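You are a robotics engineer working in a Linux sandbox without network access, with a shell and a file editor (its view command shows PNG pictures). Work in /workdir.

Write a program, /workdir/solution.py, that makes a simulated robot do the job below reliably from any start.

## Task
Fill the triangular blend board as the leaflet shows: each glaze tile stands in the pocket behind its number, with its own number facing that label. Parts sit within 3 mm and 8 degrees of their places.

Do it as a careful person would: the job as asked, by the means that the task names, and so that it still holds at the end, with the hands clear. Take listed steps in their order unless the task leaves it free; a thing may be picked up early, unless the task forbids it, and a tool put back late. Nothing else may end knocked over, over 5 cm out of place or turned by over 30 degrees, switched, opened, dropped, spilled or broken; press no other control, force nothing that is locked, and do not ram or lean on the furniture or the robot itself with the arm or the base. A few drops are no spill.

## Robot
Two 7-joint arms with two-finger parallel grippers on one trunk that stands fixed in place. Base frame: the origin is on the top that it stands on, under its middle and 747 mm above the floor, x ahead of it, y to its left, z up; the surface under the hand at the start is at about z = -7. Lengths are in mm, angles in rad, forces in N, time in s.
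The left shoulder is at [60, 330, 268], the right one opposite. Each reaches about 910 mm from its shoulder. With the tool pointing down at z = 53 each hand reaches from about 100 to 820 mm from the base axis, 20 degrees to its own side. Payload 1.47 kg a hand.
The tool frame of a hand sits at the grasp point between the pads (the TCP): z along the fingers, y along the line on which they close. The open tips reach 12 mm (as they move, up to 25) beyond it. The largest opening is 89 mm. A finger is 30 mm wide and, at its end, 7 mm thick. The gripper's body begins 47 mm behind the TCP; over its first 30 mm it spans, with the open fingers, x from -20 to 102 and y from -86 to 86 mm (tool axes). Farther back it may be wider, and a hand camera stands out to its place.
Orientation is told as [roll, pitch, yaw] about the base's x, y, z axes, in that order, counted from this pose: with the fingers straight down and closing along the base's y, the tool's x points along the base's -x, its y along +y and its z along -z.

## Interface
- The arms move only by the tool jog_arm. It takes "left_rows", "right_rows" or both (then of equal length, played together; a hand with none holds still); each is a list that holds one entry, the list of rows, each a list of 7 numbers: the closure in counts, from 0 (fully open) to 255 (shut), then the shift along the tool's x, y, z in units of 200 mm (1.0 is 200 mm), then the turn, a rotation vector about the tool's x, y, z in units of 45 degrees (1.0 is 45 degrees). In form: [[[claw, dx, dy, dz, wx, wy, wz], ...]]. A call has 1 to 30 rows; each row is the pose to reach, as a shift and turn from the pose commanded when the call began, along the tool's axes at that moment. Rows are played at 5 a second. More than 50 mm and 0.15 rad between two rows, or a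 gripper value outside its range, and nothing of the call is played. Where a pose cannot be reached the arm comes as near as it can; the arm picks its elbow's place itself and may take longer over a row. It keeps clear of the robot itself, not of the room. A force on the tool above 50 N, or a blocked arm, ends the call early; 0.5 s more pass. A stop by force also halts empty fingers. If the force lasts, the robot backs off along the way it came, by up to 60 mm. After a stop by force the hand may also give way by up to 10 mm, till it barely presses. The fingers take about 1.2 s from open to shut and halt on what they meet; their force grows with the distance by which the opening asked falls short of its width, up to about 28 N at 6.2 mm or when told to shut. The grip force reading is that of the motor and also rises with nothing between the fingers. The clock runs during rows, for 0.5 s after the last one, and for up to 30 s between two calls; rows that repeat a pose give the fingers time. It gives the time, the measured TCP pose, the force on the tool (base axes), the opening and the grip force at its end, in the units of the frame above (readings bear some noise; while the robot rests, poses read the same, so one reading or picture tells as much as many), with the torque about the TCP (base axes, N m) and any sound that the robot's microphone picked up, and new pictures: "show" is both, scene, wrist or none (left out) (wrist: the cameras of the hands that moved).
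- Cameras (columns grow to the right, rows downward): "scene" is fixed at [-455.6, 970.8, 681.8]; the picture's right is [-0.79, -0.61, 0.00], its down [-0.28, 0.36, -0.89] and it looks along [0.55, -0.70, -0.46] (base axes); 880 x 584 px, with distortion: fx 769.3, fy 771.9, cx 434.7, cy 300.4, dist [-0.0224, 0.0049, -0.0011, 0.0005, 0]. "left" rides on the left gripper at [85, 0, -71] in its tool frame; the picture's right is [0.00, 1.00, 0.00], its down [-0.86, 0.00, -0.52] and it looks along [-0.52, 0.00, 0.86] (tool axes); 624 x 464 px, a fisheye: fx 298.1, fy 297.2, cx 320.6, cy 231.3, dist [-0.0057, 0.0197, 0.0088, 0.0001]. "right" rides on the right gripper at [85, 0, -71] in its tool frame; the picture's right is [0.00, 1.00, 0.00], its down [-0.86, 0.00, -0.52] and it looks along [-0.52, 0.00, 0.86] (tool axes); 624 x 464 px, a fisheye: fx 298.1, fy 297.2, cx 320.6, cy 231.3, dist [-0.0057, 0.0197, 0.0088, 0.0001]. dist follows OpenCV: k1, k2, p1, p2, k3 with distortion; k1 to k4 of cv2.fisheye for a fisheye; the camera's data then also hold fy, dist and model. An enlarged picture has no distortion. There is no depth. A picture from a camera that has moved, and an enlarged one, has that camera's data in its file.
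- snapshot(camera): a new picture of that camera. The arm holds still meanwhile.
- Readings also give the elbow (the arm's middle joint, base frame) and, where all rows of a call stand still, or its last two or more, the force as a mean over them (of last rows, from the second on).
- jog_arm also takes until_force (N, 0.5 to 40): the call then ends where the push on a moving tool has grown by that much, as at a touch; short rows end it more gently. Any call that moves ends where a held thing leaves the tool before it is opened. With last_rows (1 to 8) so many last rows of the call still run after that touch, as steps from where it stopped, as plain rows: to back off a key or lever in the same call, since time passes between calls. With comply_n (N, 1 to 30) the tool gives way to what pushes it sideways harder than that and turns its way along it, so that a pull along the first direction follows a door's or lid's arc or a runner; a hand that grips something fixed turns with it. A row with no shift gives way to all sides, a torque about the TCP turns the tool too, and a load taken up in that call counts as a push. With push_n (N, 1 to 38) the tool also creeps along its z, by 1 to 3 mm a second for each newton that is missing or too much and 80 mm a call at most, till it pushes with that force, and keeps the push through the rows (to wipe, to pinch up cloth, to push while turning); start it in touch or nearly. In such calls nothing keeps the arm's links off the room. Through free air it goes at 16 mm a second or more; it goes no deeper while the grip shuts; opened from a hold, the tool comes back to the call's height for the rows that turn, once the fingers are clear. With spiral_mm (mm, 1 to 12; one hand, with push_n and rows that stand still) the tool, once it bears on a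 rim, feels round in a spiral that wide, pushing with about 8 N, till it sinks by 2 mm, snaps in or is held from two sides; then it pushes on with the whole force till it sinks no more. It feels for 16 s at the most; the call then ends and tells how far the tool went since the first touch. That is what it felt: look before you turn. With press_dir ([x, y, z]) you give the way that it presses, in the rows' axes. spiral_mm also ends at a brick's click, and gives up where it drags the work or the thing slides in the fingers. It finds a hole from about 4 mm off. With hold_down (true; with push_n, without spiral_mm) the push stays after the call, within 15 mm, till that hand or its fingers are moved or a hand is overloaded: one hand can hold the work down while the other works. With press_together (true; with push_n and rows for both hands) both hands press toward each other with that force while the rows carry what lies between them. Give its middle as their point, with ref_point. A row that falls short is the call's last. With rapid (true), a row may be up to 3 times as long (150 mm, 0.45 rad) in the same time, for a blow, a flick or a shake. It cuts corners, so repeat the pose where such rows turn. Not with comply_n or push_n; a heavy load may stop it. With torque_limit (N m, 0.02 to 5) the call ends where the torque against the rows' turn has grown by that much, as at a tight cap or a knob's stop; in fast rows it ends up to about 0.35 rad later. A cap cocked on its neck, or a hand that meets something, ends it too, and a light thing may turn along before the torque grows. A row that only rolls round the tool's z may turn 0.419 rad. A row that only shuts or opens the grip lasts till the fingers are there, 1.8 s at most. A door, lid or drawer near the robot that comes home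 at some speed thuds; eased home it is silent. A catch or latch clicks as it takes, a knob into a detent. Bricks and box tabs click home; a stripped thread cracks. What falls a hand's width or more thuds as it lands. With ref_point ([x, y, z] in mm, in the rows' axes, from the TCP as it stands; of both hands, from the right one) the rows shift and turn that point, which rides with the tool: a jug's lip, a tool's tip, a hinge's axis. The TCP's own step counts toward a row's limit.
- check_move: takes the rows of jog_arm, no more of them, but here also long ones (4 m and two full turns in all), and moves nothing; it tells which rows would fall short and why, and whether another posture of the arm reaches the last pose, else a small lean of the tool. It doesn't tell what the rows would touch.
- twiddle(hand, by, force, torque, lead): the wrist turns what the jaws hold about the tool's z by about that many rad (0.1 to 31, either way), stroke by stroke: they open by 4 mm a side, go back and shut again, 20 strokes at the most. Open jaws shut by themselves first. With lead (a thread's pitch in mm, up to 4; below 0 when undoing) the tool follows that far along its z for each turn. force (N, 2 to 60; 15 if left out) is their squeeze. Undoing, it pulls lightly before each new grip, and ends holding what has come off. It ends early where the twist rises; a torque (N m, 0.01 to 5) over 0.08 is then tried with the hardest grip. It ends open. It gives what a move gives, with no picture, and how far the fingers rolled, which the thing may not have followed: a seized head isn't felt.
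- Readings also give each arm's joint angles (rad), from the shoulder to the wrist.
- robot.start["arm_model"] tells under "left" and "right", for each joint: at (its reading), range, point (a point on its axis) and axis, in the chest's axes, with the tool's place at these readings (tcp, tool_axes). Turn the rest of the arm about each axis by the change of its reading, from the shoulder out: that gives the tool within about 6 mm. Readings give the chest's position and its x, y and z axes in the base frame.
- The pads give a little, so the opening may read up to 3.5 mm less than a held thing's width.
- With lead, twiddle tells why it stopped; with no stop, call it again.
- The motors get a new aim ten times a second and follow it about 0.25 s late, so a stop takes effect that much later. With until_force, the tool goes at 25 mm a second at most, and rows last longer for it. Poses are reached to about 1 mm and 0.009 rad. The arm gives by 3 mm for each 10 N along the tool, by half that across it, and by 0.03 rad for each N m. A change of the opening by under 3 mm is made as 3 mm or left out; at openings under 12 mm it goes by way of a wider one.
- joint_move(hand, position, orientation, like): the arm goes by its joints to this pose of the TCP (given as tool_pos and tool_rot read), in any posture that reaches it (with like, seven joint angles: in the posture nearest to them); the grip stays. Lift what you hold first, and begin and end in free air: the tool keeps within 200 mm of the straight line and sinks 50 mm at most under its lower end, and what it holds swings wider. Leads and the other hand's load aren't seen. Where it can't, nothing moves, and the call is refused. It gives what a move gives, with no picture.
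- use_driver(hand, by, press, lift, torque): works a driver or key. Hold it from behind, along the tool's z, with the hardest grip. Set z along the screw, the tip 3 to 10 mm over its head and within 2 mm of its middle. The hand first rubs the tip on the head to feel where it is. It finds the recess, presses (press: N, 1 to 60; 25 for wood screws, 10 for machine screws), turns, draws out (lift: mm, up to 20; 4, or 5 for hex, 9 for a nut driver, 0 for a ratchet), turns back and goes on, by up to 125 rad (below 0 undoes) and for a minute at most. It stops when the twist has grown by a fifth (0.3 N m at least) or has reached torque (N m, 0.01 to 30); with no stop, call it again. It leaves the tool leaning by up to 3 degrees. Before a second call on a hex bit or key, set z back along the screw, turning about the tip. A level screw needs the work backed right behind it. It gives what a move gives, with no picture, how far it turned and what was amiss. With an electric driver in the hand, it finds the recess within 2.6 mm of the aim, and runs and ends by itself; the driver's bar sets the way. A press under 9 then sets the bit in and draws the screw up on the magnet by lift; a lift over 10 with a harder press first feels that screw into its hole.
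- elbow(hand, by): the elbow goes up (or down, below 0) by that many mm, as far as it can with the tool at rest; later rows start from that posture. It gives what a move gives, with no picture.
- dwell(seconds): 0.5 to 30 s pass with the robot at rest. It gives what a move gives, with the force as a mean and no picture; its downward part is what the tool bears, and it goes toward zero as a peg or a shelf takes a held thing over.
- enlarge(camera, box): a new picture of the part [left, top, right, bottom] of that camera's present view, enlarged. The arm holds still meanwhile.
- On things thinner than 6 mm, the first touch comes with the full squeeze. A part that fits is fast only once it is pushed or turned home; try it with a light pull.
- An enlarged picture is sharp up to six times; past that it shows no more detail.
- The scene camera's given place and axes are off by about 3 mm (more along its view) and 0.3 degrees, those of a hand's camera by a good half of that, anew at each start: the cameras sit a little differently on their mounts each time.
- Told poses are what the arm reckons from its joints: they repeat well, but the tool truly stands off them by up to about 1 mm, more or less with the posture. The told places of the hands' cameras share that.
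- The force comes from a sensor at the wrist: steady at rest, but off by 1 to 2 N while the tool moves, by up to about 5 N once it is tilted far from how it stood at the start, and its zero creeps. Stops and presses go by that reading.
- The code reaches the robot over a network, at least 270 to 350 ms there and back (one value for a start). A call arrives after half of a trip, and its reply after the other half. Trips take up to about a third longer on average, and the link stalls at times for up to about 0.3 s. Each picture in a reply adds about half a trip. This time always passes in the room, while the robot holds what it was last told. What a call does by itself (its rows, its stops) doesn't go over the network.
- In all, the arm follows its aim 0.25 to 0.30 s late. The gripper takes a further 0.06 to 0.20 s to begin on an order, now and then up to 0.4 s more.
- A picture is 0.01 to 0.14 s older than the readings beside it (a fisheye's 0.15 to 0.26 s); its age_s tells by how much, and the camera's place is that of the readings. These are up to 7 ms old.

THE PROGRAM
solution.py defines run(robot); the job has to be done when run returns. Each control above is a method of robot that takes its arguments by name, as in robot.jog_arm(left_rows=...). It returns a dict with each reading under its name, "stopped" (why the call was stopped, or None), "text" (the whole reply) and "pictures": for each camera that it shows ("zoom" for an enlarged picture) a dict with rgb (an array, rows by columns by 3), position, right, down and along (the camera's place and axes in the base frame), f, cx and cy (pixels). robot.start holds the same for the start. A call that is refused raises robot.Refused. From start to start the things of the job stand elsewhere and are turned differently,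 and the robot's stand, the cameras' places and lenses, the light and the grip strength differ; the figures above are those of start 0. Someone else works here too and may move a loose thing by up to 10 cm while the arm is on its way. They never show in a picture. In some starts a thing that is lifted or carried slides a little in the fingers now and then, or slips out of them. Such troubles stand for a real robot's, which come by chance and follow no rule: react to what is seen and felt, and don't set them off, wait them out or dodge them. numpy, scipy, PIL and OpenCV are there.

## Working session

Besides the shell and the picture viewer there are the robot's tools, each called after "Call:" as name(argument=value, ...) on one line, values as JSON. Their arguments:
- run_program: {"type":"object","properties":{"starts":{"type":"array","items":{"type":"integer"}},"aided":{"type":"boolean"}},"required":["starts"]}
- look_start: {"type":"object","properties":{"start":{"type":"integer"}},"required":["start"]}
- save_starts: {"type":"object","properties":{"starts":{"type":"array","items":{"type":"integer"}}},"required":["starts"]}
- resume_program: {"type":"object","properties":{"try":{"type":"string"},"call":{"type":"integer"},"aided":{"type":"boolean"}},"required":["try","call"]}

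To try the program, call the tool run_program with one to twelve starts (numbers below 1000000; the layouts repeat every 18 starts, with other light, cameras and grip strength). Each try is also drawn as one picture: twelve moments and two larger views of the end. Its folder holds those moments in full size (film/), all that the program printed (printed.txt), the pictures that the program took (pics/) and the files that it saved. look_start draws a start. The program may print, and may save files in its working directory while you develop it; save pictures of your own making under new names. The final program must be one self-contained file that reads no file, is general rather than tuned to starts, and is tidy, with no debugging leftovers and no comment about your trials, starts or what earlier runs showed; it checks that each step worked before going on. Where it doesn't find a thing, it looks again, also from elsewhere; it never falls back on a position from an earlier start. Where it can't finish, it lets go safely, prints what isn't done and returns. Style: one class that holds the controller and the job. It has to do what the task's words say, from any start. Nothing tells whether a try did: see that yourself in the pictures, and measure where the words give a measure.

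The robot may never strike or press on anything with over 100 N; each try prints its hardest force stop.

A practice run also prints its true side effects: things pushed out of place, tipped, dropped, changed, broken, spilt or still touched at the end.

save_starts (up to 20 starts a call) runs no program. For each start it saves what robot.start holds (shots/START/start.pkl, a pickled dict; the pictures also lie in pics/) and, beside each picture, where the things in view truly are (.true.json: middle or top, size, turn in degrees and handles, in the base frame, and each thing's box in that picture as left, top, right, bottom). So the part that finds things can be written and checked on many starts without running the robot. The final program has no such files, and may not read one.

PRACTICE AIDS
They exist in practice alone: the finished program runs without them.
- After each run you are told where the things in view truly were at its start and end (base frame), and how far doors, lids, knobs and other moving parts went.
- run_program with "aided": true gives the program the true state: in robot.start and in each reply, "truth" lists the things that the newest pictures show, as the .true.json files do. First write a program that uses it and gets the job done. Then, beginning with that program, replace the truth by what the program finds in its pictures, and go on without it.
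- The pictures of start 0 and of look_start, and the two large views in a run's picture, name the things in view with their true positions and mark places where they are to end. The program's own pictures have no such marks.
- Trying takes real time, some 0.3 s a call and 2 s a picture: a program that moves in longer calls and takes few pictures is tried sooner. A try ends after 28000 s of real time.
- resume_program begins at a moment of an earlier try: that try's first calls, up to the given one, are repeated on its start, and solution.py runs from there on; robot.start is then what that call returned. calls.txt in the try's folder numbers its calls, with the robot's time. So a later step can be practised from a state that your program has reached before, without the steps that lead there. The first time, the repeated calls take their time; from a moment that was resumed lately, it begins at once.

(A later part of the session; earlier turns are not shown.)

```bash
cd /workdir && cat src/58_* src/60_* src/70_*
```

```text
    # ---------------------------------------------------------------- numbers and colours

    def patch(self, view, pose, half_width, half_height):
        """What the view shows of a rectangle in a pose's x-y plane, as seen from straight above."""
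        x, y = np.meshgrid(np.arange(-half_width, half_width, 0.25), np.arange(half_height, -half_height, -0.25))
        points = self.apply(pose, self.scale * np.dstack([x, y, 0 * x]))
        return self.sample(view.rgb, self.project(view, points)).astype(np.float32)

    def learn_labels(self, sightings):
        """Takes each number's shape and colour from the board's label, in the view that shows it best."""
        fields = self.label_points(NUMBER_FIELD, [(0.5, 0.5), (-0.28, 0.5), (-0.6, 0), (1, 1), (-0.6, 1), (1, 0)])
        for number, points in enumerate(fields, start=1):
            view, pose = max(sightings, key=lambda each: self.in_sight(each[0], self.apply(each[1], points)).all()
                             * np.ptp(self.project(each[0], self.apply(each[1], points)), axis=0).prod())
            digits = self.patch(view, pose @ self.pose(*points[0]), 9.5, 5.9)
            white = np.percentile(digits, 80, axis=(0, 1))
            digits = np.pad(np.minimum(digits / white, 1).mean(axis=2), 12, constant_values=1)
            self.figures[number] = [cv2.getRectSubPix(cv2.resize(digits, None, fx=size, fy=size), (64, 46),
                                                      (np.array(digits.shape[::-1]) * size - 1) / 2)
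                                    for size in (0.88, 0.94, 1.0, 1.06)]
            self.glazes[number] = np.median(self.patch(view, pose @ self.pose(*points[1]), 4, 4), axis=(0, 1)) / white

    def read_face(self, view, pose):
        """Reads the tile's face that is turned to the camera. Gives the pose that has this face as its front, and
        the number on it, or None if it shows none clearly."""
        eye = self.apply(np.linalg.inv(pose), view.pose[:3, 3]) - self.scale * TILE_NUMBER
        pose = pose @ self.pose(yaw=np.pi) if eye[1] > 0 else pose
        label = pose @ self.pose(*self.scale * TILE_NUMBER, roll=np.pi / 2)
        self.dbg = None
        corners = self.apply(label, [(-8, -6, 0), (8, -6, 0), (8, 6, 0), (-8, 6, 0)])
        if abs(eye[1]) < 0.2 * np.linalg.norm(eye) or not self.in_sight(view, corners).all():
            return pose, None
        face = self.patch(view, label, 9.5, 9.5).mean(axis=2)
        scores = sorted((max(cv2.matchTemplate(face, figure, cv2.TM_CCOEFF_NORMED).max() for figure in figures), number)
                        for number, figures in self.figures.items())
        self.dbg = np.array([scores[-1][0], scores[-2][0]])
        return pose, scores[-1][1] if scores[-1][0] > max(0.75, scores[-2][0] + 0.04) else None

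    def tints(self, view, points):
        """The colours that the view has at points, with the table around them taken as white."""
        x, y = np.meshgrid(*(middle + np.arange(-150, 151, 10.0) for middle in points.reshape(-1, 3).mean(axis=0)[:2]))
        around = np.dstack([x, y, np.full_like(x, self.table)])
        table = self.sample(view.rgb, self.project(view, around)).reshape(-1, 3)
        table = np.median(table[table.min(axis=1) >= np.percentile(table.min(axis=1), 65)], axis=0)
        return self.sample(view.rgb, self.project(view, points)) / (table + 1)

    def glaze_of(self, views, pose):
        """The colour of a tile's glaze."""
        slab = self.apply(pose, self.scale * SLAB_POINTS)
        colours = [sorted(self.tints(view, slab), key=np.min)[:8] for view in views if self.trust(view, slab).min() > 0.15]
        return np.median(colours, axis=(0, 1)) if colours else np.ones(3)

    @staticmethod
    def colour_gap(colours, glaze):
        """How unlike a glaze the colours are; hue counts most, since gloss and shade change the rest."""
        axes = np.array([(1, -1, 0), (0.5, 0.5, -1), (0.33, 0.33, 0.33)]).T
        seen, wanted = np.log(colours + 0.1) @ axes, np.log(glaze + 0.1) @ axes
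        strength = np.clip(seen[..., :2] @ wanted[:2] / (wanted[:2] @ wanted[:2] + 1e-6), 0.7, 1.3)
        hue = np.linalg.norm(seen[..., :2] - np.multiply.outer(strength, wanted[:2]), axis=-1)
        return np.hypot(hue / 0.06, (seen[..., 2] - wanted[2]) / 0.17)

    # ---------------------------------------------------------------- finding the tiles

    def stand_out(self, views, shapes):
        """For shapes, each a set of points: how far each point looks darker than the table around it."""
        total, weights = np.zeros(shapes.shape[:-1]), np.zeros(len(shapes))
        for view in views:
            weight = self.trust(view, shapes.mean(axis=1))
            if weight.any():
                detail = view.focal[0] / (view.pose[2, 3] - self.table)
                shrink = min(1.0, 1 / detail)
                low = cv2.resize(view.tones.min(axis=2), None, fx=shrink, fy=shrink, interpolation=cv2.INTER_AREA)
                setting = ndimage.grey_closing(low, int(36 * detail * shrink) * 2 + 1)
                low = ndimage.grey_opening(low, int(5 * detail * shrink) * 2 + 3)
                mask = cv2.GaussianBlur(np.clip((0.92 - low / (setting + 1)) / 0.14, 0, 1), (0, 0), 1.5)
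                pixels = (self.project(view, shapes[weight > 0]) + 0.5) * shrink - 0.5
                total[weight > 0] += weight[weight > 0, None] * self.sample(mask, pixels)
                weights += weight
        return total / np.maximum(weights, 0.3)[:, None]

    def board_distance(self, points):
        """How far points are outside the board's outline, seen from above."""
        local = self.apply(np.linalg.inv(self.board), points)[..., None, :2] - BOARD_OUTLINE * self.scale
        sides = np.roll(BOARD_OUTLINE, -1, axis=0) - BOARD_OUTLINE
        return (local * sides[:, ::-1] * [1, -1] / np.linalg.norm(sides, axis=1, keepdims=True)).sum(-1).max(-1)

    def leaflet_distance(self, points):
        if self.leaflet is None:
            return np.full(points.shape[:-1], 1000.0)
        local = self.apply(np.linalg.inv(self.leaflet.pose), points)
        beyond = np.maximum(self.leaflet.left - local[..., 0], local[..., 0] - self.leaflet.right)
        return np.maximum(np.maximum(beyond, -local[..., 1]), points[..., 2] - 320)

    def fit_tile(self, views, pose, spread, reaches=(4, 3, 2, 1, 0.6), screens=()):
        """Fits a tile to the views that show its place best; gives its pose and the share of edges that match."""
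        trust = [self.trust(view, self.middle(pose)[None])[0] for view in views]
        views = [views[index] for index in np.argsort(trust)[-4:] if trust[index] > 0]
        screens = [other for other in screens if 15 < self.tile_spacing(pose, other) < 130]
        on_table = self.board_distance(self.middle(pose)) > 20
        return self.fit(views, partial(self.tile_edges, screens=screens, on_table=on_table), pose, spread, reaches)

    def best_fits(self, views, poses, spread, limit, screens=()):
        """Fits tiles from the most promising of many poses; gives (pose, support) of distinct tiles, clearest first."""
        scores, tries, found = self.outline_contrast(views, poses), np.zeros(len(poses)), []
        while len(found) < limit and scores.max(initial=0) > 0.2:
            best = scores.argmax()
            found.append(self.fit_tile(views, poses[best], spread, screens=screens))
            distance = self.tile_spacing(poses, poses[best])
            tries[distance < 24] += 6 if found[-1][1] > 0.8 else 2 if found[-1][1] < 0.3 else 1
            alike = np.abs((poses[:, :3, :3] * poses[best, :3, :3]).sum(axis=1)).min(axis=1) > 0.9
            scores[(alike & (poses[:, :3, 2] @ poses[best, :3, 2] > 0) & (distance < 6)) | (tries >= 6)] = 0
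        tiles = []
        self.dbg = found
        for pose, support in sorted(found, key=lambda each: -each[1]):
            if support > 0.58 and all(self.tile_spacing(pose, other) > 28 for other, _ in tiles):
                tiles.append((pose, support))
        return tiles

    @staticmethod
    def middle(poses):
        return poses[..., :3, 3] + 30 * poses[..., :3, 2]

    def tile_spacing(self, a, b):
        return np.linalg.norm(self.middle(a) - self.middle(b), axis=-1)

    def standing_tiles(self, views, middle, half_size):
        """The tiles that stand on the table within a rectangle."""
        x, y = np.meshgrid(*(np.arange(m - h, m + h, 4.0) for m, h in zip(middle, half_size)))
        spots = np.dstack([x, y, np.full_like(x, self.table)]).reshape(-1, 3)
        spots = spots[(self.board_distance(spots) > 8) & self.in_work_area(spots)]
        axis = self.scale * np.array([(0, 0, 4), (0, 0, 20), (0, 0, 36), (0, 0, 52)])
        spots = spots[self.stand_out(views, spots[:, None] + axis).min(axis=1) > 0.55]
        poses = np.tile([self.pose(yaw=yaw) for yaw in np.arange(12) * np.pi / 12], (len(spots), 1, 1, 1))
        poses[:, :, :3, 3] = spots[:, None]
        return self.best_fits(views, poses.reshape(-1, 4, 4), STANDING, 6 + np.prod(half_size) / 2000)

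    def in_work_area(self, points):
        robot = np.min([np.linalg.norm((points - middle)[..., :2], axis=-1) for middle, _ in ROBOT_FEET], axis=0)
        return (self.leaflet_distance(points) > 0) & (robot > 72)

    def glaze_match(self, views, glaze, points):
        """How well the views agree that there is this glaze at the points, from 0 to 1."""
        total, weights = np.zeros((2, *points.shape[:-1]))
        for view in views:
            weight = self.trust(view, points)
            if weight.any():
                gap = self.colour_gap(self.tints(view, points[weight > 0]), glaze)
                total[weight > 0] += weight[weight > 0] / (1 + (gap / 4) ** 2)
                weights += weight
        return total / np.maximum(weights, 2)

    def glaze_spots(self, views, glaze, middle, half_size):
        """Points over a rectangle, away from the known tiles, where the views show the glaze; the likeliest first."""
        steps = [np.arange(m - h, m + h, 5.0) for m, h in zip([*middle, self.table + 44], [*half_size, 40])]
        grid = np.stack(np.meshgrid(*steps), axis=-1)
        match = (self.glaze_match(views, glaze, grid) * self.in_work_area(grid)) ** 2
        match[match > 0.02] *= self.distance_to_things(grid[match > 0.02]) > 2
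        match = ndimage.gaussian_filter(match, (1.5, 1.5, 1), mode="nearest")
        peaks = (match == ndimage.maximum_filter(match, (5, 5, 15))) & (match > 0.04)
        return grid[peaks][np.argsort(-match[peaks])]

    def lowest_point(self, poses):
        corners = [np.add(middle, np.multiply(half, signs)) for middle, half, _ in TILE_PARTS
                   for signs in itertools.product((-1, 1), repeat=3)]
        return poses[..., 2, 3] + self.scale * (poses[..., 2, :3] @ np.transpose(corners)).min(axis=-1)

    def stray_tile(self, views, glaze, middle, half_size):
        """The pose of a tile with this glaze that stands, lies or leans in any way within a rectangle; or None."""
        turns = [self.pose(yaw=yaw, pitch=tilt) @ self.pose(yaw=spin, z=-40 * self.scale)
                 for tilt in np.arange(0, 2.3, 0.325) for spin in np.arange(8) * np.pi / 8
                 for yaw in np.linspace(0, 2 * np.pi, int(24 * np.sin(tilt)) + 1, endpoint=False)]
        shifts, found = np.array(list(itertools.product(range(-8, 9, 4), repeat=2))), []
        for spot in self.glaze_spots(views, glaze, middle, half_size)[:6]:
            outside = self.board_distance(spot)
            floors = [self.table] * int(outside > -20) + [self.board[2, 3] - 1] * int(outside < 20)
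            poses = np.tile(turns, (len(floors), len(shifts), 1, 1, 1))
            poses[..., :2, 3] += (spot[:2] + shifts)[:, None]
            poses[..., 2, 3] += np.reshape(floors, (-1, 1, 1)) - self.lowest_point(poses)
            poses = poses[np.abs(poses[..., 2, 3] + 40 * poses[..., 2, 2] - spot[2]) < 18]
            for pose, support in self.best_fits(views, poses, ANY_WAY, 10, self.tile_poses()):
                slab = self.apply(pose, self.scale * SLAB_POINTS)
                if self.distance_to_things(slab).min() > 1 and np.abs(self.lowest_point(pose) - floors).min() < 8:
                    found.append((support + 0.5 * self.glaze_match(views, glaze, slab).mean(), pose))
            if any(merit > 1 for merit, _ in found):
                break
        self.note("stray", [(self.middle(pose).round().tolist(), round(float(merit), 2)) for merit, pose in found])
        return max([(0.75, None), *found], key=lambda each: each[0])[1]

    # ---------------------------------------------------------------- planning

    def pocket(self, number, board=None):
        """The pose of a tile that stands in its pocket."""
        x, y, _ = self.scale * POCKETS[number - 1]
        return (self.board if board is None else board) @ self.pose(x, y, -self.scale * POCKET_DEPTH)

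    def tile_poses(self, ignore=None):
        loose = [tile.pose for tile in self.loose if tile is not ignore and not tile.lost]
        return loose + [self.pocket(number) for number in self.seated]

    def distance_to_things(self, points, ignore=None):
        """How far points are from the table, the board, the leaflet and the tiles."""
        over_board = np.maximum(self.board_distance(points), points[..., 2] - self.board[2, 3])
        distance = np.minimum(np.minimum(points[..., 2] - self.table, over_board), self.leaflet_distance(points))
        low = points[..., 2] < self.table + 220
        for pose in self.tile_poses(ignore):
            local = self.apply(np.linalg.inv(pose), points[low]) / self.scale
            for middle, half in (((0, 0, 4), (16, 12, 4)), ((0, 0, 30), (16, 6.5, 30))):
                outside = np.linalg.norm(np.maximum(np.abs(local - middle) - half, 0), axis=-1)
                distance[low] = np.minimum(distance[low], self.scale * outside)
        return distance

    def stands_on_table(self, pose):
        return pose[2, 2] > 0.99 and abs(pose[2, 3] - self.table) < 4

    def grips(self, pose, axis):
        """Ways to take a tile by its edges (axis 0) or faces (axis 1), each with the tile's pose in the tool frame."""
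        slab, found = self.apply(pose, (0, 0, 44 * self.scale)), []
        floor = self.board[2, 3] if self.board_distance(slab) < 10 else self.table
        for sign, lean in itertools.product((1, -1), 0.15 * np.arange(-7, 8)):
            closing = sign * pose[:3, axis]
            if abs(closing[2]) < 0.72:
                tool = self.pose(yaw=np.arctan2(-closing[0], closing[1]), roll=np.arcsin(closing[2]))
                tool = tool @ self.pose(pitch=lean) @ TOOL_DOWN
                tool[:3, 3] = slab - 8 * tool[:3, 2]
                width = 2 * TILE_PARTS[2][1][axis] * self.scale
                tips = self.apply(tool, [(x, side * (width / 2 + 15), 25) for x in (-15, 15) for side in (-1, 1)])
                tool[2, 3] += max(0.0, floor + 2.5 - tips[:, 2].min())
                found.append(Record(name=(axis, sign, lean), held=np.linalg.inv(tool) @ pose, axis=axis, sign=sign,
                                    lean=lean, width=width, opening=width + 18))
        return found

    def margins(self, hand, poses, opening, ignore):
        """How much room is to spare at tool poses and above them; below zero there is too little."""
        poses = np.asarray(poses)
        above = poses.copy()
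        above[:, 2, 3] = self.safe_height()
        robot, things = self.clearance(hand, np.vstack([poses, self.raised(poses, 30), above]), opening, ignore)
        return np.minimum(robot - 4, 2 * (things - 3)).reshape(3, -1).min(axis=0)

    def stretch(self, hand, pose):
        """A cost for working far from the hand's own shoulder."""
        return 0.06 * max(0, np.hypot(*(pose[:2, 3] - self.arms[hand].shoulder[:2])) - 430)

    def holds(self, tile, poses, axes, least):
        """The pairs of hand and grip that have the least margin with the tile at each of the poses, best first."""
        found = []
        for hand, axis in itertools.product(HANDS, axes):
            failed = tile.failed if poses[0] is tile.pose else ()
            grips = [grip for grip in self.grips(poses[0], axis) if (hand, grip.name) not in failed]
            if grips:
                tools = [pose @ np.linalg.inv(grip.held) for pose in poses for grip in grips]
                margins = self.margins(hand, tools, grips[0].opening, tile).reshape(len(poses), -1).min(axis=0)
                ease = 2 * (hand == self.working) + 4 * axis - sum(self.stretch(hand, pose) for pose in poses)
                found += [(min(margin, 20) - 25 * abs(grip.lean) + ease - grip.sign, hand, grip)
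                          for grip, margin in zip(grips, margins) if margin > least]
        return [each[1:] for each in sorted(found, key=lambda each: -each[0])]

    def direct_holds(self, tile, pose, number):
        """The holds that take the tile from this pose into its pocket."""
        holds = self.holds(tile, [pose, self.pocket(number)], [1], 4) if self.stands_on_table(pose) else []
        return [(hand, grip) for hand, grip in holds if abs(grip.lean) < 0.8]

    def lifting_holds(self, tile):
        """The holds that lift the tile at all; the tight ones come last."""
        holds = self.holds(tile, [tile.pose], [0, 1], -1) + self.holds(tile, [tile.pose], [0, 1], -14)
        return list({(hand, grip.name): (hand, grip) for hand, grip in holds}.values())

    def free_spots(self, tile):
        """Places on the table with room for a tile and the fingers, the handiest first."""
        x, y = np.meshgrid(np.arange(150, 481, 30.0), np.arange(-510, 511, 30.0))
        spots = np.dstack([x, y, np.full_like(x, self.table)]).reshape(-1, 3)
        room = np.minimum(self.board_distance(spots) + 15, self.leaflet_distance(spots) - 30)
        for pose in self.tile_poses(tile):
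            room = np.minimum(room, np.linalg.norm((spots - self.middle(pose))[:, :2], axis=1) - 15)
        reach = [np.hypot(*(spots - arm.shoulder)[:, :2].T) for arm in self.arms.values()]
        merit = np.minimum(room, 80) - 0.1 * np.abs(np.subtract(reach, 400)).sum(axis=0)
        chosen = []
        for spot in spots[room > 45][np.argsort(-merit[room > 45])]:
            if all(np.linalg.norm(spot - other) > 80 for other in chosen):
                chosen.append(spot)
        return chosen

    def resting_places(self, hand, tile, grip, attitude):
        """The poses on free spots of the table, in this attitude, in which the hand can leave the tile."""
        if (attitude @ np.linalg.inv(grip.held))[2, 2] > -0.5:
            return []
        yaws = self.yaw_of(self.board) + np.pi / 6 * np.array([0, 1, -1, 2, -2, 3, -3, 4, -4, 5, -5, 6])
        poses = [self.pose(*spot, yaw) @ attitude for spot in self.free_spots(tile) for yaw in yaws]
        margins = self.margins(hand, poses @ np.linalg.inv(grip.held), grip.opening, tile) if poses else []
        return [pose for pose, margin in zip(poses, margins) if margin > (8 if attitude[2, 2] > 0.5 else -1)]

    def plan(self, tile, number):
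        """The next move of the tile toward its pocket: hand, grip and resting places (none to go straight in)."""
        for hand, grip in self.direct_holds(tile, tile.pose, number) if tile.number == number else ():
            return hand, grip, []
        lifts, fallback = self.lifting_holds(tile), None
        moves = ((hand, grip, self.resting_places(hand, tile, grip, np.eye(4))) for hand, grip in lifts)
        for hand, grip, places in itertools.islice((move for move in moves if move[2]), 8):
            fallback = fallback or (hand, grip, places)
            for index, pose in enumerate(places[:24]):
                if self.direct_holds(tile, pose, number):
                    return hand, grip, places[index:]
        for hand, grip in () if fallback else lifts:
            lying = self.pose(roll=1.69) if grip.axis == 0 else self.pose(pitch=np.pi / 2)
            lying = lying @ self.pose(yaw=np.pi * (lying[2, :3] @ tile.pose[2, :3] < 0), z=-30)
            places = self.resting_places(hand, tile, grip, self.raised(lying, -self.lowest_point(lying)))
            for index, pose in enumerate(places[:24]):
                if any(self.resting_places(h, tile, g, np.eye(4)) for h, g in self.holds(tile, [pose], [grip.axis], -1)):
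                    return hand, grip, places[index:]
        return fallback
```

```bash
cd /workdir && cat src/80_* dev/wrap.py dev/lib.py
```

```text
    # ---------------------------------------------------------------- keeping track of things

    def survey(self, hand):
        """Wide views of the table all round the hand's shoulder."""
        self.use(hand)
        views = []
        for bearing in (1.2, 0.75, 0.3, -0.15, -0.65, -1.1):
            if self.travel(hand, self.survey_pose(hand, bearing, 360, 270)):
                views.append(self.wide_view(hand))
        return views

    def study_board(self, hand):
        """Close views of the board from different sides."""
        corners = self.apply(self.board, self.label_points(NUMBER_FIELD, [(-0.8, -0.3), (1.2, -0.3), (0.2, 3.3)]))
        corners, views = corners.reshape(-1, 3), []
        for side, points, distance in ((0, corners, 330), (1.5, corners[9:27], 220), (-1.5, corners[9:27], 220)):
            azimuth = self.yaw_of(self.board) - np.pi / 2 + side
            angles = [(azimuth + turn, elevation, distance + more, aside) for more in (0, 60)
                      for turn in (0, 0.4, -0.4) for elevation in (1.15, 1.3) for aside in (0, 0.5, -0.5)]
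            if self.look_at(hand, points, angles):
                views.append(self.close_view(hand, points))
        return views

    def views_around(self, middle, radius):
        """Close views of a part of the table from up to four sides."""
        offsets, middle = radius * np.array([(1, 0, 0), (-1, 0, 0), (0, 1, 0), (0, -1, 0)]), np.r_[middle, self.table + 30]
        views = {}
        for hand in sorted(HANDS, key=lambda hand: abs(np.hypot(*(middle - self.arms[hand].shoulder)[:2]) - 330)
                           - 100 * (hand == self.working)):
            for azimuth in (1.0, 2.4, -2.4, -1.0):
                angles = [(azimuth + turn, elevation, distance, aside) for aside in (0, 0.5, -0.5, 1, -1)
                          for distance in (250, 320) for turn in (0, 0.4, -0.4) for elevation in (1.05, 1.25)]
                if azimuth not in views and self.look_at(hand, middle + offsets / 3, angles):
                    views[azimuth] = self.close_view(hand, middle + offsets)
            if len(views) > 2:
                break
        return list(views.values())

    def first_look(self):
        """Finds the board, the leaflet and the tiles, and calibrates the cameras on the board."""
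        hands = sorted(HANDS, key=lambda hand: abs(self.tool(hand)[1, 3]))
        for hand in hands[::-1]:
            self.rise(hand, HIGH_UP)
        if not self.swing(hands[1], self.parking_pose(hands[1])):
            self.park(hands[1])
        views = [view for hand in hands for view in self.survey(hand)]
        sightings = [each for each in ((view, self.spot_board(view)) for view in views) if each[1] is not None]
        if len(sightings) < 2:
            raise self.GiveUp("the board was not found")
        self.calibrate(sightings)
        self.leaflet = self.find_leaflet(views)
        closer = [view for hand in hands[::-1] for view in self.study_board(hand)]
        sightings = [(view, self.sight_board(view, self.board)) for view in views + closer]
        sightings = [each for each in sightings if each[1] is not None]
        self.learn_labels(sightings)
        self.calibrate(sightings)
        for view in views:
            view.pose = view.told @ self.mounts[view.hand]
        for pose, support in self.standing_tiles(views, *WHOLE_TABLE)[:len(POCKETS)]:
            self.add_tile(self.turned_like(pose, self.board), self.glaze_of(views, pose))
        self.note("calibrated", len(closer), len(sightings), self.board[:3, 3], self.scale, self.table, len(self.loose), support)

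    def add_tile(self, pose, glaze, number=None, lost=False):
        self.loose.append(Record(pose=pose, glaze=glaze, number=number, lost=lost, failed=set()))
        return self.loose[-1]

    def forget(self, tile):
        self.loose = [each for each in self.loose if each is not tile]

    def turned_like(self, pose, other):
        """The tile's pose, or the same with front and back swapped, whichever is more like the other pose."""
        return pose @ self.pose(yaw=np.pi * (np.trace(pose[:3, :2].T @ other[:3, :2]) < 0))

    def track_board(self, view, screens=()):
        """Follows the board where it has shifted by some millimetres; False if the view does not show it there."""
        seen = self.sight_board(view, self.board, (5, 5, 0.3, 0.002, 0.002, 0.01), screens, least=11)
        if seen is not None:
            self.board = self.pose(*seen[:2, 3], self.board[2, 3], self.yaw_of(seen))
        return seen is not None

    def find_board_again(self):
        """Looks for the board all over the table, in case it was moved."""
        for hand in [self.working] + [self.other(self.working)] * (self.held is None):
            for view in self.survey(hand):
                seen = self.spot_board(view)
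                if seen is not None:
                    self.note("board again", seen[:3, 3])
                    self.board = self.pose(*seen[:2, 3], self.board[2, 3], self.yaw_of(seen))
                    return

    def is_gone(self, views, pose):
        """Whether the views show that there is no tile at this pose."""
        slab = self.apply(pose, self.scale * SLAB_POINTS)
        watching = [view for view in views if self.trust(view, slab).min() > 0.5]
        self.dbg = round(float(self.fit_tile(watching, pose, IN_PLACE, (1.5, 1, 0.6), self.tile_poses())[1]), 2)
        return (len(watching) >= min(2, len(views)) > 0
                and self.fit_tile(watching, pose, IN_PLACE, (1.5, 1, 0.6), self.tile_poses())[1] < 0.5)

    def update_tiles(self, views, middle, half_size):
        """Notes which tiles the views no longer show in their places, and looks for them within a rectangle."""
        if any(self.track_board(view) for view in views):
            for number in [each for each in self.seated if self.is_gone(views, self.pocket(each))]:
                self.note("UNSEATED", number)
                self.seated.remove(number)
                self.add_tile(self.pocket(number), self.glazes[number], number, lost=True)
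        for tile in self.loose:
            tile.lost = tile.lost or self.is_gone(views, tile.pose)
        for tile in self.loose:
            pose = self.stray_tile(views, tile.glaze, middle, half_size) if tile.lost else None
            if pose is None:
                continue
            pose = self.turned_like(pose, self.board)
            if tile.number and np.less(self.gap(pose, self.pocket(tile.number)), (2.5, 0.08)).all():
                self.seated.add(tile.number)
                self.forget(tile)
            elif self.stands_on_table(pose):
                pose = self.turned_like(self.pose(*pose[:2, 3], self.table, self.yaw_of(pose)), tile.pose)
            tile.failed = tile.failed if self.gap(pose, tile.pose)[0] < 3 else set()
            tile.pose, tile.number, tile.lost = pose, None, False

    def search(self, tile):
        """Looks for a lost tile round where it last was, then all over the table; forgets it if it is nowhere."""
        self.note("SEARCH", tile.pose[:3, 3])
        self.update_tiles(self.views_around(tile.pose[:2, 3], 150), tile.pose[:2, 3], (170, 170))
        if tile.lost:
            views = self.survey(self.working) + self.survey(self.other(self.working))
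            for spot in self.glaze_spots(views, tile.glaze, *WHOLE_TABLE)[:3]:
                if tile.lost:
                    self.update_tiles(self.views_around(spot[:2], 80), spot[:2], (70, 70))
        if tile.lost:
            self.forget(tile)

    def likeliest(self, number):
        """The loose tile that was read as this number, else the one that its colour speaks for, else one to seek."""
        known = {tile.number: tile for tile in self.loose}
        if number in known:
            return known[number]
        tiles = [tile for tile in self.loose if tile.number is None]
        numbers = [each for each in self.glazes if each not in known and each not in self.seated]
        costs = np.array([[min(self.colour_gap(tile.glaze, self.glazes[each]), 12) for tile in tiles] for each in numbers])
        for row, column in zip(*linear_sum_assignment(costs)):
            if numbers[row] == number:
                return tiles[column]
        return self.add_tile(self.pocket(number), self.glazes[number], lost=True)

    def inspect(self, tile, number):
        """Looks closely at a standing tile, from both sides if need be, to place it exactly and to read it."""
        for _ in range(3):
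            holds = self.direct_holds(tile, tile.pose, number) or self.lifting_holds(tile)
            hands = sorted(HANDS, key=lambda hand: not holds or hand != holds[0][0])
            points = self.apply(tile.pose, self.scale * np.array([(-9, -7, 41), (9, -7, 41), (0, -7, 54), (0, -12, 8)]))
            front = self.yaw_of(tile.pose) - np.pi / 2
            angles = [(front + turn, elevation, distance, aside) for aside in (0, 0.5, -0.5, 1, -1, 1.5, -1.5)
                      for distance in (190, 270) for turn in (0.5, -0.5, 0, 0.9, -0.9) for elevation in (0.95, 1.12)]
            hand = next((hand for hand in hands if self.look_at(hand, points, angles, self.tile_poses(tile))), None)
            if hand is None:
                return
            view = self.close_view(hand, self.middle(tile.pose) + 45 * STAR)
            pose, support = self.fit_tile([view], tile.pose, STANDING, screens=self.tile_poses(tile))
            if support < 0.7:
                pose, support = max([(pose, support), *self.standing_tiles([view], tile.pose[:2, 3], (14, 14))],
                                    key=lambda each: each[1])
            if support < 0.55:
                tile.lost = True
                return
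            tile.pose, reading = self.read_face(view, self.pose(*pose[:2, 3], self.table, self.yaw_of(pose)))
            self.note("read", support, reading, self.dbg, "not it" * (reading not in (None, number)))
            if reading and reading not in self.seated:
                tile.number, tile.glaze = reading, self.glazes[reading]
                return
            tile.pose = tile.pose @ self.pose(yaw=np.pi)

    # ---------------------------------------------------------------- handling

    def holding(self):
        """Whether the tile that was taken is still between the fingers."""
        return self.held is not None and -5 < self.readings[self.working + "_gripper_width"] - self.held.grip.width < 2.5

    def pick(self, hand, tile, grip):
        """Takes the tile and lifts it. False if it had moved, could not be reached or is not in the fingers."""
        self.use(hand)
        self.opening[hand], goal = grip.opening, tile.pose @ np.linalg.inv(grip.held)
        tile.failed.add((hand, grip.name))
        if not self.travel(hand, self.raised(goal, 48)):
            return False
        self.raise_elbow(hand)
        if not self.in_reach(hand, self.line(self.tool(hand), goal, 10)):
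            return False
        view = self.close_view(hand, self.middle(tile.pose) + 40 * STAR)
        spread = (3, 3, 0.1, 0.002, 0.002, 0.05) if self.stands_on_table(tile.pose) else IN_PLACE
        pose, support = self.fit_tile([view], tile.pose, spread, screens=self.tile_poses(tile))
        self.note("pregrasp", support, (np.linalg.inv(tile.pose) @ pose)[:3, 3])
        tile.lost, goal = True, pose @ np.linalg.inv(grip.held)
        if support > 0.55 and self.settle(hand, self.raised(goal, 42)) and self.follow(hand, [goal], 10, until_force=5):
            self.set_opening(hand, 0)
            self.held = Record(tile=tile, grip=grip, pose=grip.held.copy())
            self.held.pose[::2, 3] += (np.linalg.inv(self.tool(hand)) @ goal)[::2, 3]
            self.note("grasp", self.readings[hand + "_gripper_width"], self.readings[hand + "_ft_force"],
                      (np.linalg.inv(self.tool(hand)) @ goal)[:3, 3])  #~
            if self.holding():
                tile.failed = set()
                return self.rise(hand, self.safe_height()) and self.holding()
            self.let_go(hand)
        self.rise(hand, self.safe_height())
        return False

    def let_go(self, hand):
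        self.set_opening(hand, self.held.grip.opening)
        self.held = None
        self.rise(hand, self.tool(hand)[2, 3] + 55)

    def lower(self, hand, by):
        """Sinks gently until the held tile bears on something."""
        self.follow(hand, [self.raised(self.tool(hand), -by)], max(2, by / 25), until_force=3)

    def put_down(self, hand, places):
        """Leaves the held tile at the first of these poses that can be reached and is free."""
        for pose in places:
            goal = pose @ np.linalg.inv(self.held.pose)
            if self.holding() and self.travel(hand, self.raised(goal, 12)):
                self.lower(hand, 20)
                if self.holding() and self.gap(self.tool(hand), goal)[0] < 10:
                    self.held.tile.pose, self.held.tile.lost = pose, False
                    self.let_go(hand)
                    return

    def aim(self, hand, number):
        """Sees the held tile and its pocket in one picture. Gives the tool pose that puts the one into the other,
        or None if the board is not there, and how far the tile has slid down in the fingers."""
        gripped, before = self.tool(hand) @ self.held.pose, self.board
        view = self.close_view(hand, np.vstack([self.apply(self.pocket(number), self.scale * AROUND_POCKET),
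                                                self.apply(gripped, [(0, 0, 0), (0, 0, 62)])]))
        tile, support = self.fit([view], partial(self.tile_edges, on_table=False), gripped,
                                 (0.3, 1.5, 3, 0.002, 0.003, 0.002), (3, 2, 1.2, 0.8, 0.6))
        slide = (np.linalg.inv(gripped) @ tile)[:3, 3] * (support > 0.6)
        seen = self.track_board(view, [tile])
        self.note("aim", support, slide, seen and (np.linalg.inv(self.pocket(number, before)) @ self.pocket(number))[:3, 3])
        return self.pocket(number) @ np.linalg.inv(self.held.pose @ self.pose(*slide)) if seen else None, -slide[2]

    def seat(self, hand, number):
        """Carries the held tile to its pocket and lowers it in; False if it does not get to the pocket's floor."""
        goal, depth = self.pocket(number) @ np.linalg.inv(self.held.pose), POCKET_DEPTH * self.scale
        if not self.travel(hand, self.raised(goal, TILE_HEIGHT * self.scale + 12)):
            return False
        self.raise_elbow(hand)
        goal, _ = self.aim(hand, number)
        if goal is None:
            self.find_board_again()
            return False
        for _ in range(3):
            if not (self.holding() and self.settle(hand, self.raised(goal, depth + 12))):
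                return False
            closer, slid = self.aim(hand, number)
            goal = goal if closer is None else closer
            self.settle(hand, self.raised(goal, depth + 5))
            self.lower(hand, depth + 11)
            height = (self.tool(hand) - goal)[2, 3]
            self.note("down", (np.linalg.inv(goal @ self.held.pose) @ self.tool(hand) @ self.held.pose)[:3, 3])
            if self.holding() and depth / 2 < height + slid / 2 and height < depth + 4:
                self.follow(hand, [self.tool(hand)] * 3, push_n=6, spiral_mm=3, press_dir=(-goal[2, :3]).tolist())
                self.note("spiral", (np.linalg.inv(goal @ self.held.pose) @ self.tool(hand) @ self.held.pose)[:3, 3],
                          self.gap(goal, self.tool(hand))[1], self.readings[hand + "_ft_force"])  #~
            if (self.tool(hand) - goal)[2, 3] < max(depth, height) - depth / 2:
                return self.holding()
            self.rise(hand, goal[2, 3] + depth + 12)
        return False

    def leave_seated(self, hand, number):
        """Lets go of the tile in its pocket and checks that it stands there."""
        self.forget(self.held.tile)
        self.seated.add(number)
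        self.let_go(hand)
        pocket = self.pocket(number)
        view = self.close_view(hand, self.apply(pocket, self.scale * np.vstack([AROUND_POCKET, (0, 0, 75)])))
        if not self.track_board(view) or self.is_gone([view], self.pocket(number)):
            self.note("DOUBT", self.dbg)
            self.update_tiles(self.views_around(pocket[:2, 3], 100), pocket[:2, 3], (100, 100))
        self.note("verify", self.dbg if isinstance(self.dbg, float) else 0, (np.linalg.inv(pocket) @ self.pocket(number))[:3, 3])

    def move(self, tile, number, hand, grip, places):
        """Takes the tile into its pocket, or to one of the places if there are any."""
        self.note("plan", number, tile.number, not places, hand, *grip.name, tile.pose[:3, 3], tile.pose[2, 2], *[p[:3, 3] for p in places[:1]])
        if self.pick(hand, tile, grip) and not places:
            if self.seat(hand, number) or (self.holding() and self.seat(hand, number)):
                self.leave_seated(hand, number)
        if self.holding():
            self.put_down(hand, (places or self.resting_places(hand, tile, grip, np.eye(4)))[::5][:3] + [tile.pose])
        if self.holding():
            raise self.GiveUp("there is no way to put a tile down")
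        if self.held:
            self.note("DROPPED", self.tool(hand)[:3, 3])
            tile.pose, self.held = self.tool(hand) @ self.held.pose, None

    # ---------------------------------------------------------------- the job

    def fill(self, number):
        """Gets the tile with this number into its pocket, after dealing with tiles that fell or went missing."""
        misses = 0
        for _ in range(24):
            if number in self.seated or misses == 2:
                return
            urgent = [tile for tile in self.loose if tile.lost or self.board_distance(self.middle(tile.pose)) < 0]
            tile = urgent[0] if urgent else self.likeliest(number)
            if not tile.lost and not tile.number and self.stands_on_table(tile.pose):
                self.inspect(tile, number)
            if tile.lost:
                self.search(tile)
                misses += tile.lost
            elif tile.number in (number, None):
                plan = self.plan(tile, number)
                if plan is None:
                    tile = min(self.loose, key=lambda other: self.tile_spacing(other.pose, tile.pose) or np.inf)
                    plan = self.plan(tile, number)
                if plan is None:
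                    break
                self.move(tile, number, *plan)
        self.note("NOT DONE", number)

    def check_board(self):
        """Looks at the whole board; tiles that no longer stand in their pockets count as loose again."""
        views = self.views_around(self.board[:2, 3], 170)
        if not any(self.track_board(view) for view in views):
            self.find_board_again()
            views = self.views_around(self.board[:2, 3], 170)
        self.update_tiles(views, self.board[:2, 3], (200, 200))

    def clear_hands(self):
        """Sets down whatever is still held and takes the working hand up and away from the things."""
        if self.holding():
            self.lower(self.working, self.tool(self.working)[2, 3] - self.table)
            self.let_go(self.working)
        if self.working:
            self.rise(self.working, self.safe_height() + 60)

    def run(self):
        numbers = range(1, len(POCKETS) + 1)
        try:
            self.first_look()
            for _ in range(2):
                for number in numbers:
                    self.fill(number)
                self.check_board()
                if self.seated.issuperset(numbers):
                    break
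        except (self.GiveUp, self.robot.Refused) as reason:
            print("Stopped early:", reason)
        finally:
            self.clear_hands()
        missing = [number for number in numbers if number not in self.seated]
        print(f"Not done: tiles {missing} are not in their pockets." if missing else "All tiles stand in their pockets.")


import json, os, pickle, time, traceback
NAMES = "one two three four five six seven eight nine ten eleven twelve thirteen fourteen fifteen".split()
SHORT = {f'number {n} tile': f't{i + 1}' for i, n in enumerate(NAMES)}
KEYS = ('board', 'scale', 'table', 'held', 'loose', 'seated', 'leaflet', 'mounts', 'working', 'opening')
np.set_printoptions(suppress=True, precision=2, linewidth=200)
class Spy:
    def __init__(s, r):
        s.r = r; s.start = r.start; s.Refused = r.Refused; s.T = {}; s.n = 0; s.job = None; s.target = None; s.take(r.start)
    def take(s, r):
        for t in r.get('truth') or []:
            o = s.T.get(t['name']); s.T[t['name']] = t; name = SHORT.get(t['name'], t['name'])
            if o and 'centre' in t and name != s.target and (np.linalg.norm(np.subtract(t['centre'], o['centre'])) > 2.5 or abs(t.get('tilt', 0) - o.get('tilt', 0)) > 3):
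                s.job.note('MOVED', name, o['centre'], o.get('yaw'), '->', t['centre'], t.get('yaw'), 'tilt', t.get('tilt'))
    def __getattr__(s, n):
        def f(**k):
            s.n += 1
            try: r = getattr(s.r, n)(**k)
            except s.Refused as e:
                s.job.note('REFUSED', n, str(e)[:200]); raise
            if r.get('pictures'): s.take(r)
            if r.get('stopped') and 'as much as was asked' not in r['stopped'] and 'it sank' not in r['stopped']: s.job.note('STOP', n, r['stopped'], r.get(s.job.working + '_tool_pos') if s.job.working else '')
            if n == 'check_move' and 'fall short' in r['text']: s.job.note('SHORT', r['text'][:260].replace('\n', ' '))
            if any(w in r['text'].lower() for w in ('sound', 'thud', 'heard')): s.job.note('SOUND', [l for l in r['text'].split('\n') if any(w in l.lower() for w in ('sound', 'thud', 'heard'))])
            return r
        return f
class Dev(BlendBoardJob):
    def note(s, *a):
        if a[0] == 'plan':
            s.robot.target = f't{a[1]}'; s.number = a[1]
            s.plans = getattr(s, 'plans', 0) + 1
        if a[0] == 'stray' and s.robot.T and hasattr(s, 'number'):
            t = s.robot.T.get(f'number {NAMES[s.number - 1]} tile'); a += ('TRUE', t['centre'], t.get('tilt'))
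        if a[0] in ('aim', 'verify', 'pregrasp') and s.robot.T and hasattr(s, 'number'):
            t = s.robot.T.get(f'number {NAMES[s.number - 1]} tile')
            if t and a[0] == 'aim':
                H = s.held.pose if hasattr(s.held, 'pose') else s.held
                a += ('TRUE', np.round(s.apply(np.linalg.inv(s.tool(s.working) @ H), t['centre']) - (0, 0, 29.3 * s.scale), 1), t.get('tilt'))
            elif t and a[0] == 'verify': a += ('TRUE', s.true_error(s.number))
        print(f"[{s.robot.n} t{s.readings['time']:.0f}]", *[round(float(x), 2) if isinstance(x, (float, np.floating)) else x for x in a], file=s.log, flush=True)
        if a[0] == 'plan' and s.plans > a[1] + SLACK or s.robot.n > 2200 and a[0] == 'plan': raise RuntimeError('too much trouble')
    def follow(s, hand, path, step=40.0, **o):
        if DROP and not o and step == 40 and s.holding() and s.drops < 7 and s.gap(s.tool(hand), list(path)[-1])[0] > 40 and s.rng.random() < DROP * (1 if len(path) > 1 else .6):
            path = list(path) if len(path) > 1 else s.line(s.tool(hand), path[0], 10); s.drops += 1
            super().follow(hand, path[:max(1, int(len(path) * s.rng.uniform(.3, 1)))], step)
            s.set_opening(hand, s.held.grip.opening); s.rise(hand, 220); s.set_opening(hand, 0); s.note('TESTDROP'); return False
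        return super().follow(hand, path, step, **o)
    def true_error(s, n):
        t, b = s.robot.T.get(f'number {NAMES[n - 1]} tile'), s.robot.T.get('blend board')
        if not t or not b: return None
        k = b['size'][0] / 361.8; e = s.apply(np.linalg.inv(s.pose(*b['centre'], np.radians(b['yaw']))), t['centre']) - k * (POCKETS[n - 1] + (0, 3.5, 37))
        return [round(float(x), 1) for x in e] + [round((t.get('yaw', 0) - b['yaw'] + 180) % 360 - 180), t.get('tilt')]
    def as_view(s, hand, picture):
        v = super().as_view(hand, picture)
        if hasattr(s, 'kept'):
            import inspect as I
            d = {k: x for k, x in vars(v).items() if k != 'tones'}; d['rgb'] = cv2.imencode('.jpg', v.rgb[:, :, ::-1], [1, 92, cv2.IMWRITE_JPEG_SAMPLING_FACTOR, cv2.IMWRITE_JPEG_SAMPLING_FACTOR_444])[1]
            d.update(kind=I.stack()[2].function, call=s.robot.n, truth=dict(s.robot.T), number=getattr(s, 'number', None), state=pickle.dumps({k: getattr(s, k, None) for k in KEYS}))
            os.makedirs('v', exist_ok=True); pickle.dump(d, open(f'v/{s.kept:03d}.pkl', 'wb')); s.note('  view', s.kept, d['kind'], hand); s.kept += 1
            if s.figures and not os.path.exists('data.pkl'): pickle.dump(dict(figures=s.figures, glazes=s.glazes, start=s.first), open('data.pkl', 'wb'))
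        return v
SLACK = 25; DROP = 0
def run(robot):
    spy = Spy(robot); j = Dev(spy); spy.job = j; j.kept = j.drops = 0; j.rng = np.random.default_rng(int(1000 * abs(robot.start["left_tool_pos"][0]))); j.log = open('log.txt', 'w'); j.first = dict(robot.start); t0 = time.time()
    try: j.run()
    except Exception as e: print(repr(e)); traceback.print_exc(file=j.log)
    finally:
        E = {n: j.true_error(n) for n in range(1, 16)}
        j.note('END cpu', time.process_time(), 'seated', len(j.seated), 'BAD', {n: e for n, e in E.items() if e and (np.abs(e[:3]).max() > 2.6 or abs(e[3]) > 5 or (e[4] or 0) > 4)})
import os; os.environ['OMP_NUM_THREADS']=os.environ['OPENBLAS_NUM_THREADS']='1'
import sys,glob,time; sys.path.insert(0,'/workdir/dev')
parts=sorted(glob.glob('/workdir/src/*.py'))
src=''.join(open(f).read() for f in parts if os.path.basename(f)<'05')+'\n\nclass J:\n'+''.join(open(f).read() for f in parts if '05'<=os.path.basename(f)<'90')
open('/tmp/libsrc.py','w').write(src); exec(compile(src,'/tmp/libsrc.py','exec'))
from data import *
np.set_printoptions(suppress=True,precision=2,linewidth=200)
def prep(d):
    for v in d.views:
        if not hasattr(v,'told'): v.told=v.pose.copy()
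        v.tones=cv2.GaussianBlur(16*np.sqrt(v.rgb,dtype=np.float32),(0,0),.7)
    return d
def mk():
    j=J.__new__(J); j.scale=1.; j.seated={}; j.table=0.; j.mounts={h:np.eye(4) for h in HANDS}; j.fine_ridges=j.tile_ridges(4); j.coarse_ridges=j.tile_ridges(12); return j
def draw(j,v,P,col=(0,255,0),im=None,r=12):
    im=v.rgb.copy() if im is None else im
    for p in j.project(v,P).reshape(-1,2): 
        if np.abs(p).max()<5000: cv2.circle(im,tuple(np.round(p*16).astype(int)),r,col,-1,cv2.LINE_AA,4)
    return im
class Views:
    def __init__(s,p): s.f=sorted(glob.glob(p+'/v/*.pkl'))
    def __len__(s): return len(s.f)
    def raw(s,i): return Record(**pickle.load(open(s.f[i],'rb')))
    def __getitem__(s,i):
        v=s.raw(i); v.rgb=cv2.imdecode(v.rgb,1)[:,:,::-1].copy(); v.tones=cv2.GaussianBlur(16*np.sqrt(v.rgb,dtype=np.float32),(0,0),.7); return v
def rload(r):
    p=sorted(glob.glob(f'/workdir/runs/{r}'))[-1]; d=pickle.load(open(p+'/data.pkl','rb'))
    return Record(views=Views(p),figures=d['figures'],glazes=d['glazes'],start=d['start'],path=p)
def at(d,i):
    v=d.views[i]
    j=J(Record(start=d.start)) if not hasattr(d,'j') else d.j; d.j=j; j.note=lambda *a:print('  note',*a)
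    vars(j).update(pickle.loads(v.state)); j.figures=d.figures; j.glazes=d.glazes; return j,v
def tr(v,n): return v.truth.get(f'number {NAMES[n-1]} tile' if isinstance(n,int) else n)
```

```bash
cd /workdir && for s in 5 21; do echo "== $s"; grep -v "  view" runs/013_start$s/log.txt | grep -vE "\] (aim|down|verify|pregrasp|grasp|read|spiral) " | tail -n 22 | cut -c1-330; done
```

```text
== 5
[135 t237] detour left [ 191.54 -262.76  138.64]
[136 t237] SHORT left hand would fall short: row 2, 3, 4, 5, 6 (row 2: the arm would meet the other arm; short by 37.0 mm and 0.0 rad; no clear posture reaches the last pose from here; it does with the tool turned by [-0.262, 0.07, 0.0] rad about the base axes)
[137 t237] SHORT left hand would fall short: row 2, 3, 4 (row 2: the arm would meet the other arm; short by 22.0 mm and 0.0 rad; no clear posture reaches the last pose from here; it does with the tool turned by [-0.262, 0.07, 0.0] rad about the base axes)
[138 t237] SHORT left hand would fall short: row 2 (row 2: the arm would meet the other arm; short by 22.0 mm and 0.0 rad; no clear posture reaches the last pose from here; it does with the tool turned by [-0.262, 0.07, 0.0] rad about the base axes)
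[138 t237] detour left [ 191.54 -262.76  138.64]
[139 t237] SHORT left hand would fall short: row 2, 3, 4, 5, 6 (row 2: the arm would meet the other arm; short by 37.0 mm and 0.0 rad; no clear posture reaches the last pose from here; it does with the tool turned by [-0.262, 0.07, 0.0] rad about the base axes)
[140 t237] SHORT left hand would fall short: row 2, 3, 4 (row 2: the arm would meet the other arm; short by 22.0 mm and 0.0 rad; no clear posture reaches the last pose from here; it does with the tool turned by [-0.262, 0.07, 0.0] rad about the base axes)
[141 t237] SHORT left hand would fall short: row 2 (row 2: the arm would meet the other arm; short by 22.0 mm and 0.0 rad; no clear posture reaches the last pose from here; it does with the tool turned by [-0.262, 0.07, 0.0] rad about the base axes)
[142 t237] SHORT left hand would fall short: row 3, 4, 5, 6, 7, 8, 9, 10, 11, 12, 13, 14, 15, 16, 17, 18, 19, 20, 21, 22, 23, 24, 25, 26 (row 3: the arm would meet the other arm; short by 2.0 mm and 0.052 rad; another posture of the arm reaches the last pose)
[143 t237] SHORT left hand would fall short: row 2, 3, 4, 5, 6, 7, 8, 9, 10, 11, 12, 13, 14, 15, 16, 17, 18, 19, 20, 21, 22, 23, 24, 25, 26, 27, 28, 29, 30 (row 2: the arm would meet the other arm; short by 21.0 mm and 0.0 rad; another posture of the arm reaches the last pose)
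[144 t237] SHORT left hand would fall short: row 2, 3, 4, 5, 6, 7, 8, 9, 10, 11, 12, 13, 14, 15, 16, 17, 18, 19, 20, 21, 22, 23, 24, 25, 26, 27, 28, 29, 30 (row 2: the arm would meet the other arm; short by 39.0 mm and 0.0 rad; another posture of the arm reaches the last pose)
[144 t237] detour left [ 205.16 -271.03  137.83]
[145 t237] SHORT left hand would fall short: row 2, 3, 4, 5, 6 (row 2: the arm would meet the other arm; short by 37.0 mm and 0.0 rad; no clear posture reaches the last pose from here; it does with the tool turned by [-0.262, 0.07, 0.0] rad about the base axes)
[146 t237] SHORT left hand would fall short: row 2, 3, 4 (row 2: the arm would meet the other arm; short by 22.0 mm and 0.0 rad; no clear posture reaches the last pose from here; it does with the tool turned by [-0.262, 0.07, 0.0] rad about the base axes)
[147 t237] SHORT left hand would fall short: row 2 (row 2: the arm would meet the other arm; short by 22.0 mm and 0.0 rad; no clear posture reaches the last pose from here; it does with the tool turned by [-0.262, 0.07, 0.0] rad about the base axes)
[147 t237] detour left [ 205.16 -271.03  137.83]
[148 t237] SHORT left hand would fall short: row 2, 3, 4, 5, 6 (row 2: the arm would meet the other arm; short by 37.0 mm and 0.0 rad; no clear posture reaches the last pose from here; it does with the tool turned by [-0.262, 0.07, 0.0] rad about the base axes)
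[149 t237] SHORT left hand would fall short: row 2, 3, 4 (row 2: the arm would meet the other arm; short by 22.0 mm and 0.0 rad; no clear posture reaches the last pose from here; it does with the tool turned by [-0.262, 0.07, 0.0] rad about the base axes)
[150 t237] SHORT left hand would fall short: row 2 (row 2: the arm would meet the other arm; short by 22.0 mm and 0.0 rad; no clear posture reaches the last pose from here; it does with the tool turned by [-0.262, 0.07, 0.0] rad about the base axes)
[160 t274] plan 2 2 True left 1 -1 0.0 [ 186.13 -259.5    -0.19] 1.0
[165 t281] REFUSED joint_move it found no way there; nothing moved
[165 t281] END cpu 14.52 seated 1 BAD {2: [338.2, -236.7, -22.1, 161, 0], 3: [-231.0, -32.5, -22.1, 18, 0], 4: [238.1, -254.7, -22.1, 34, 0], 5: [-355.0, -5.8, -21.1, 0, 0], 6: [162.8, 32.2, -21.1, 6, 0], 7: [-144.5, -98.5, -22.1, -4, 0], 8: [-264.1, 155.4, -22.1, 98, 0], 9: [-297.9, 88.5, -22.1, -6, 0], 10: [208.0, -2.1, -22.1,
== 21
[736 t1139] plan 12 None False left 1 -1 0.0 [150.    60.    -6.66] 1.0 [150.    60.    -6.66]
[752 t1159] plan 12 None False left 1 -1 0.0 [150.    60.    -6.66] 1.0 [150.    60.    -6.66]
[768 t1180] plan 12 None False left 1 -1 0.0 [150.    60.    -6.66] 1.0 [150.    60.    -6.66]
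[784 t1200] plan 12 None False left 1 -1 0.0 [150.    60.    -6.66] 1.0 [150.    60.    -6.66]
Traceback (most recent call last):
  File "solution.py", line 1443, in run
    try: j.run()
         ~~~~~^^
  File "solution.py", line 1368, in run
    self.fill(number)
    ~~~~~~~~~^^^^^^^^
  File "solution.py", line 1343, in fill
    self.move(tile, number, *plan)
    ~~~~~~~~~^^^^^^^^^^^^^^^^^^^^^
  File "solution.py", line 1309, in move
    self.note("plan", number, tile.number, not places, hand, *grip.name, tile.pose[:3, 3], tile.pose[2, 2], *[p[:3, 3] for p in places[:1]])
    ~~~~~~~~~^^^^^^^^^^^^^^^^^^^^^^^^^^^^^^^^^^^^^^^^^^^^^^^^^^^^^^^^^^^^^^^^^^^^^^^^^^^^^^^^^^^^^^^^^^^^^^^^^^^^^^^^^^^^^^^^^^^^^^^^^^^^^^^
  File "solution.py", line 1419, in note
    if a[0] == 'plan' and s.plans > a[1] + SLACK or s.robot.n > 2200 and a[0] == 'plan': raise RuntimeError('too much trouble')
                                                                                         ^^^^^^^^^^^^^^^^^^^^^^^^^^^^^^^^^^^^^^
RuntimeError: too much trouble
[786 t1203] END cpu 52.8 seated 11 BAD {12: [-296.7, -155.3, -22.9, -63, 0], 13: [3.2, -111.6, -22.9, 0, 0], 14: [291.3, -56.7, -22.9, 47, 0], 15: [95.6, 71.7, -22.9, -23, 0]}
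```

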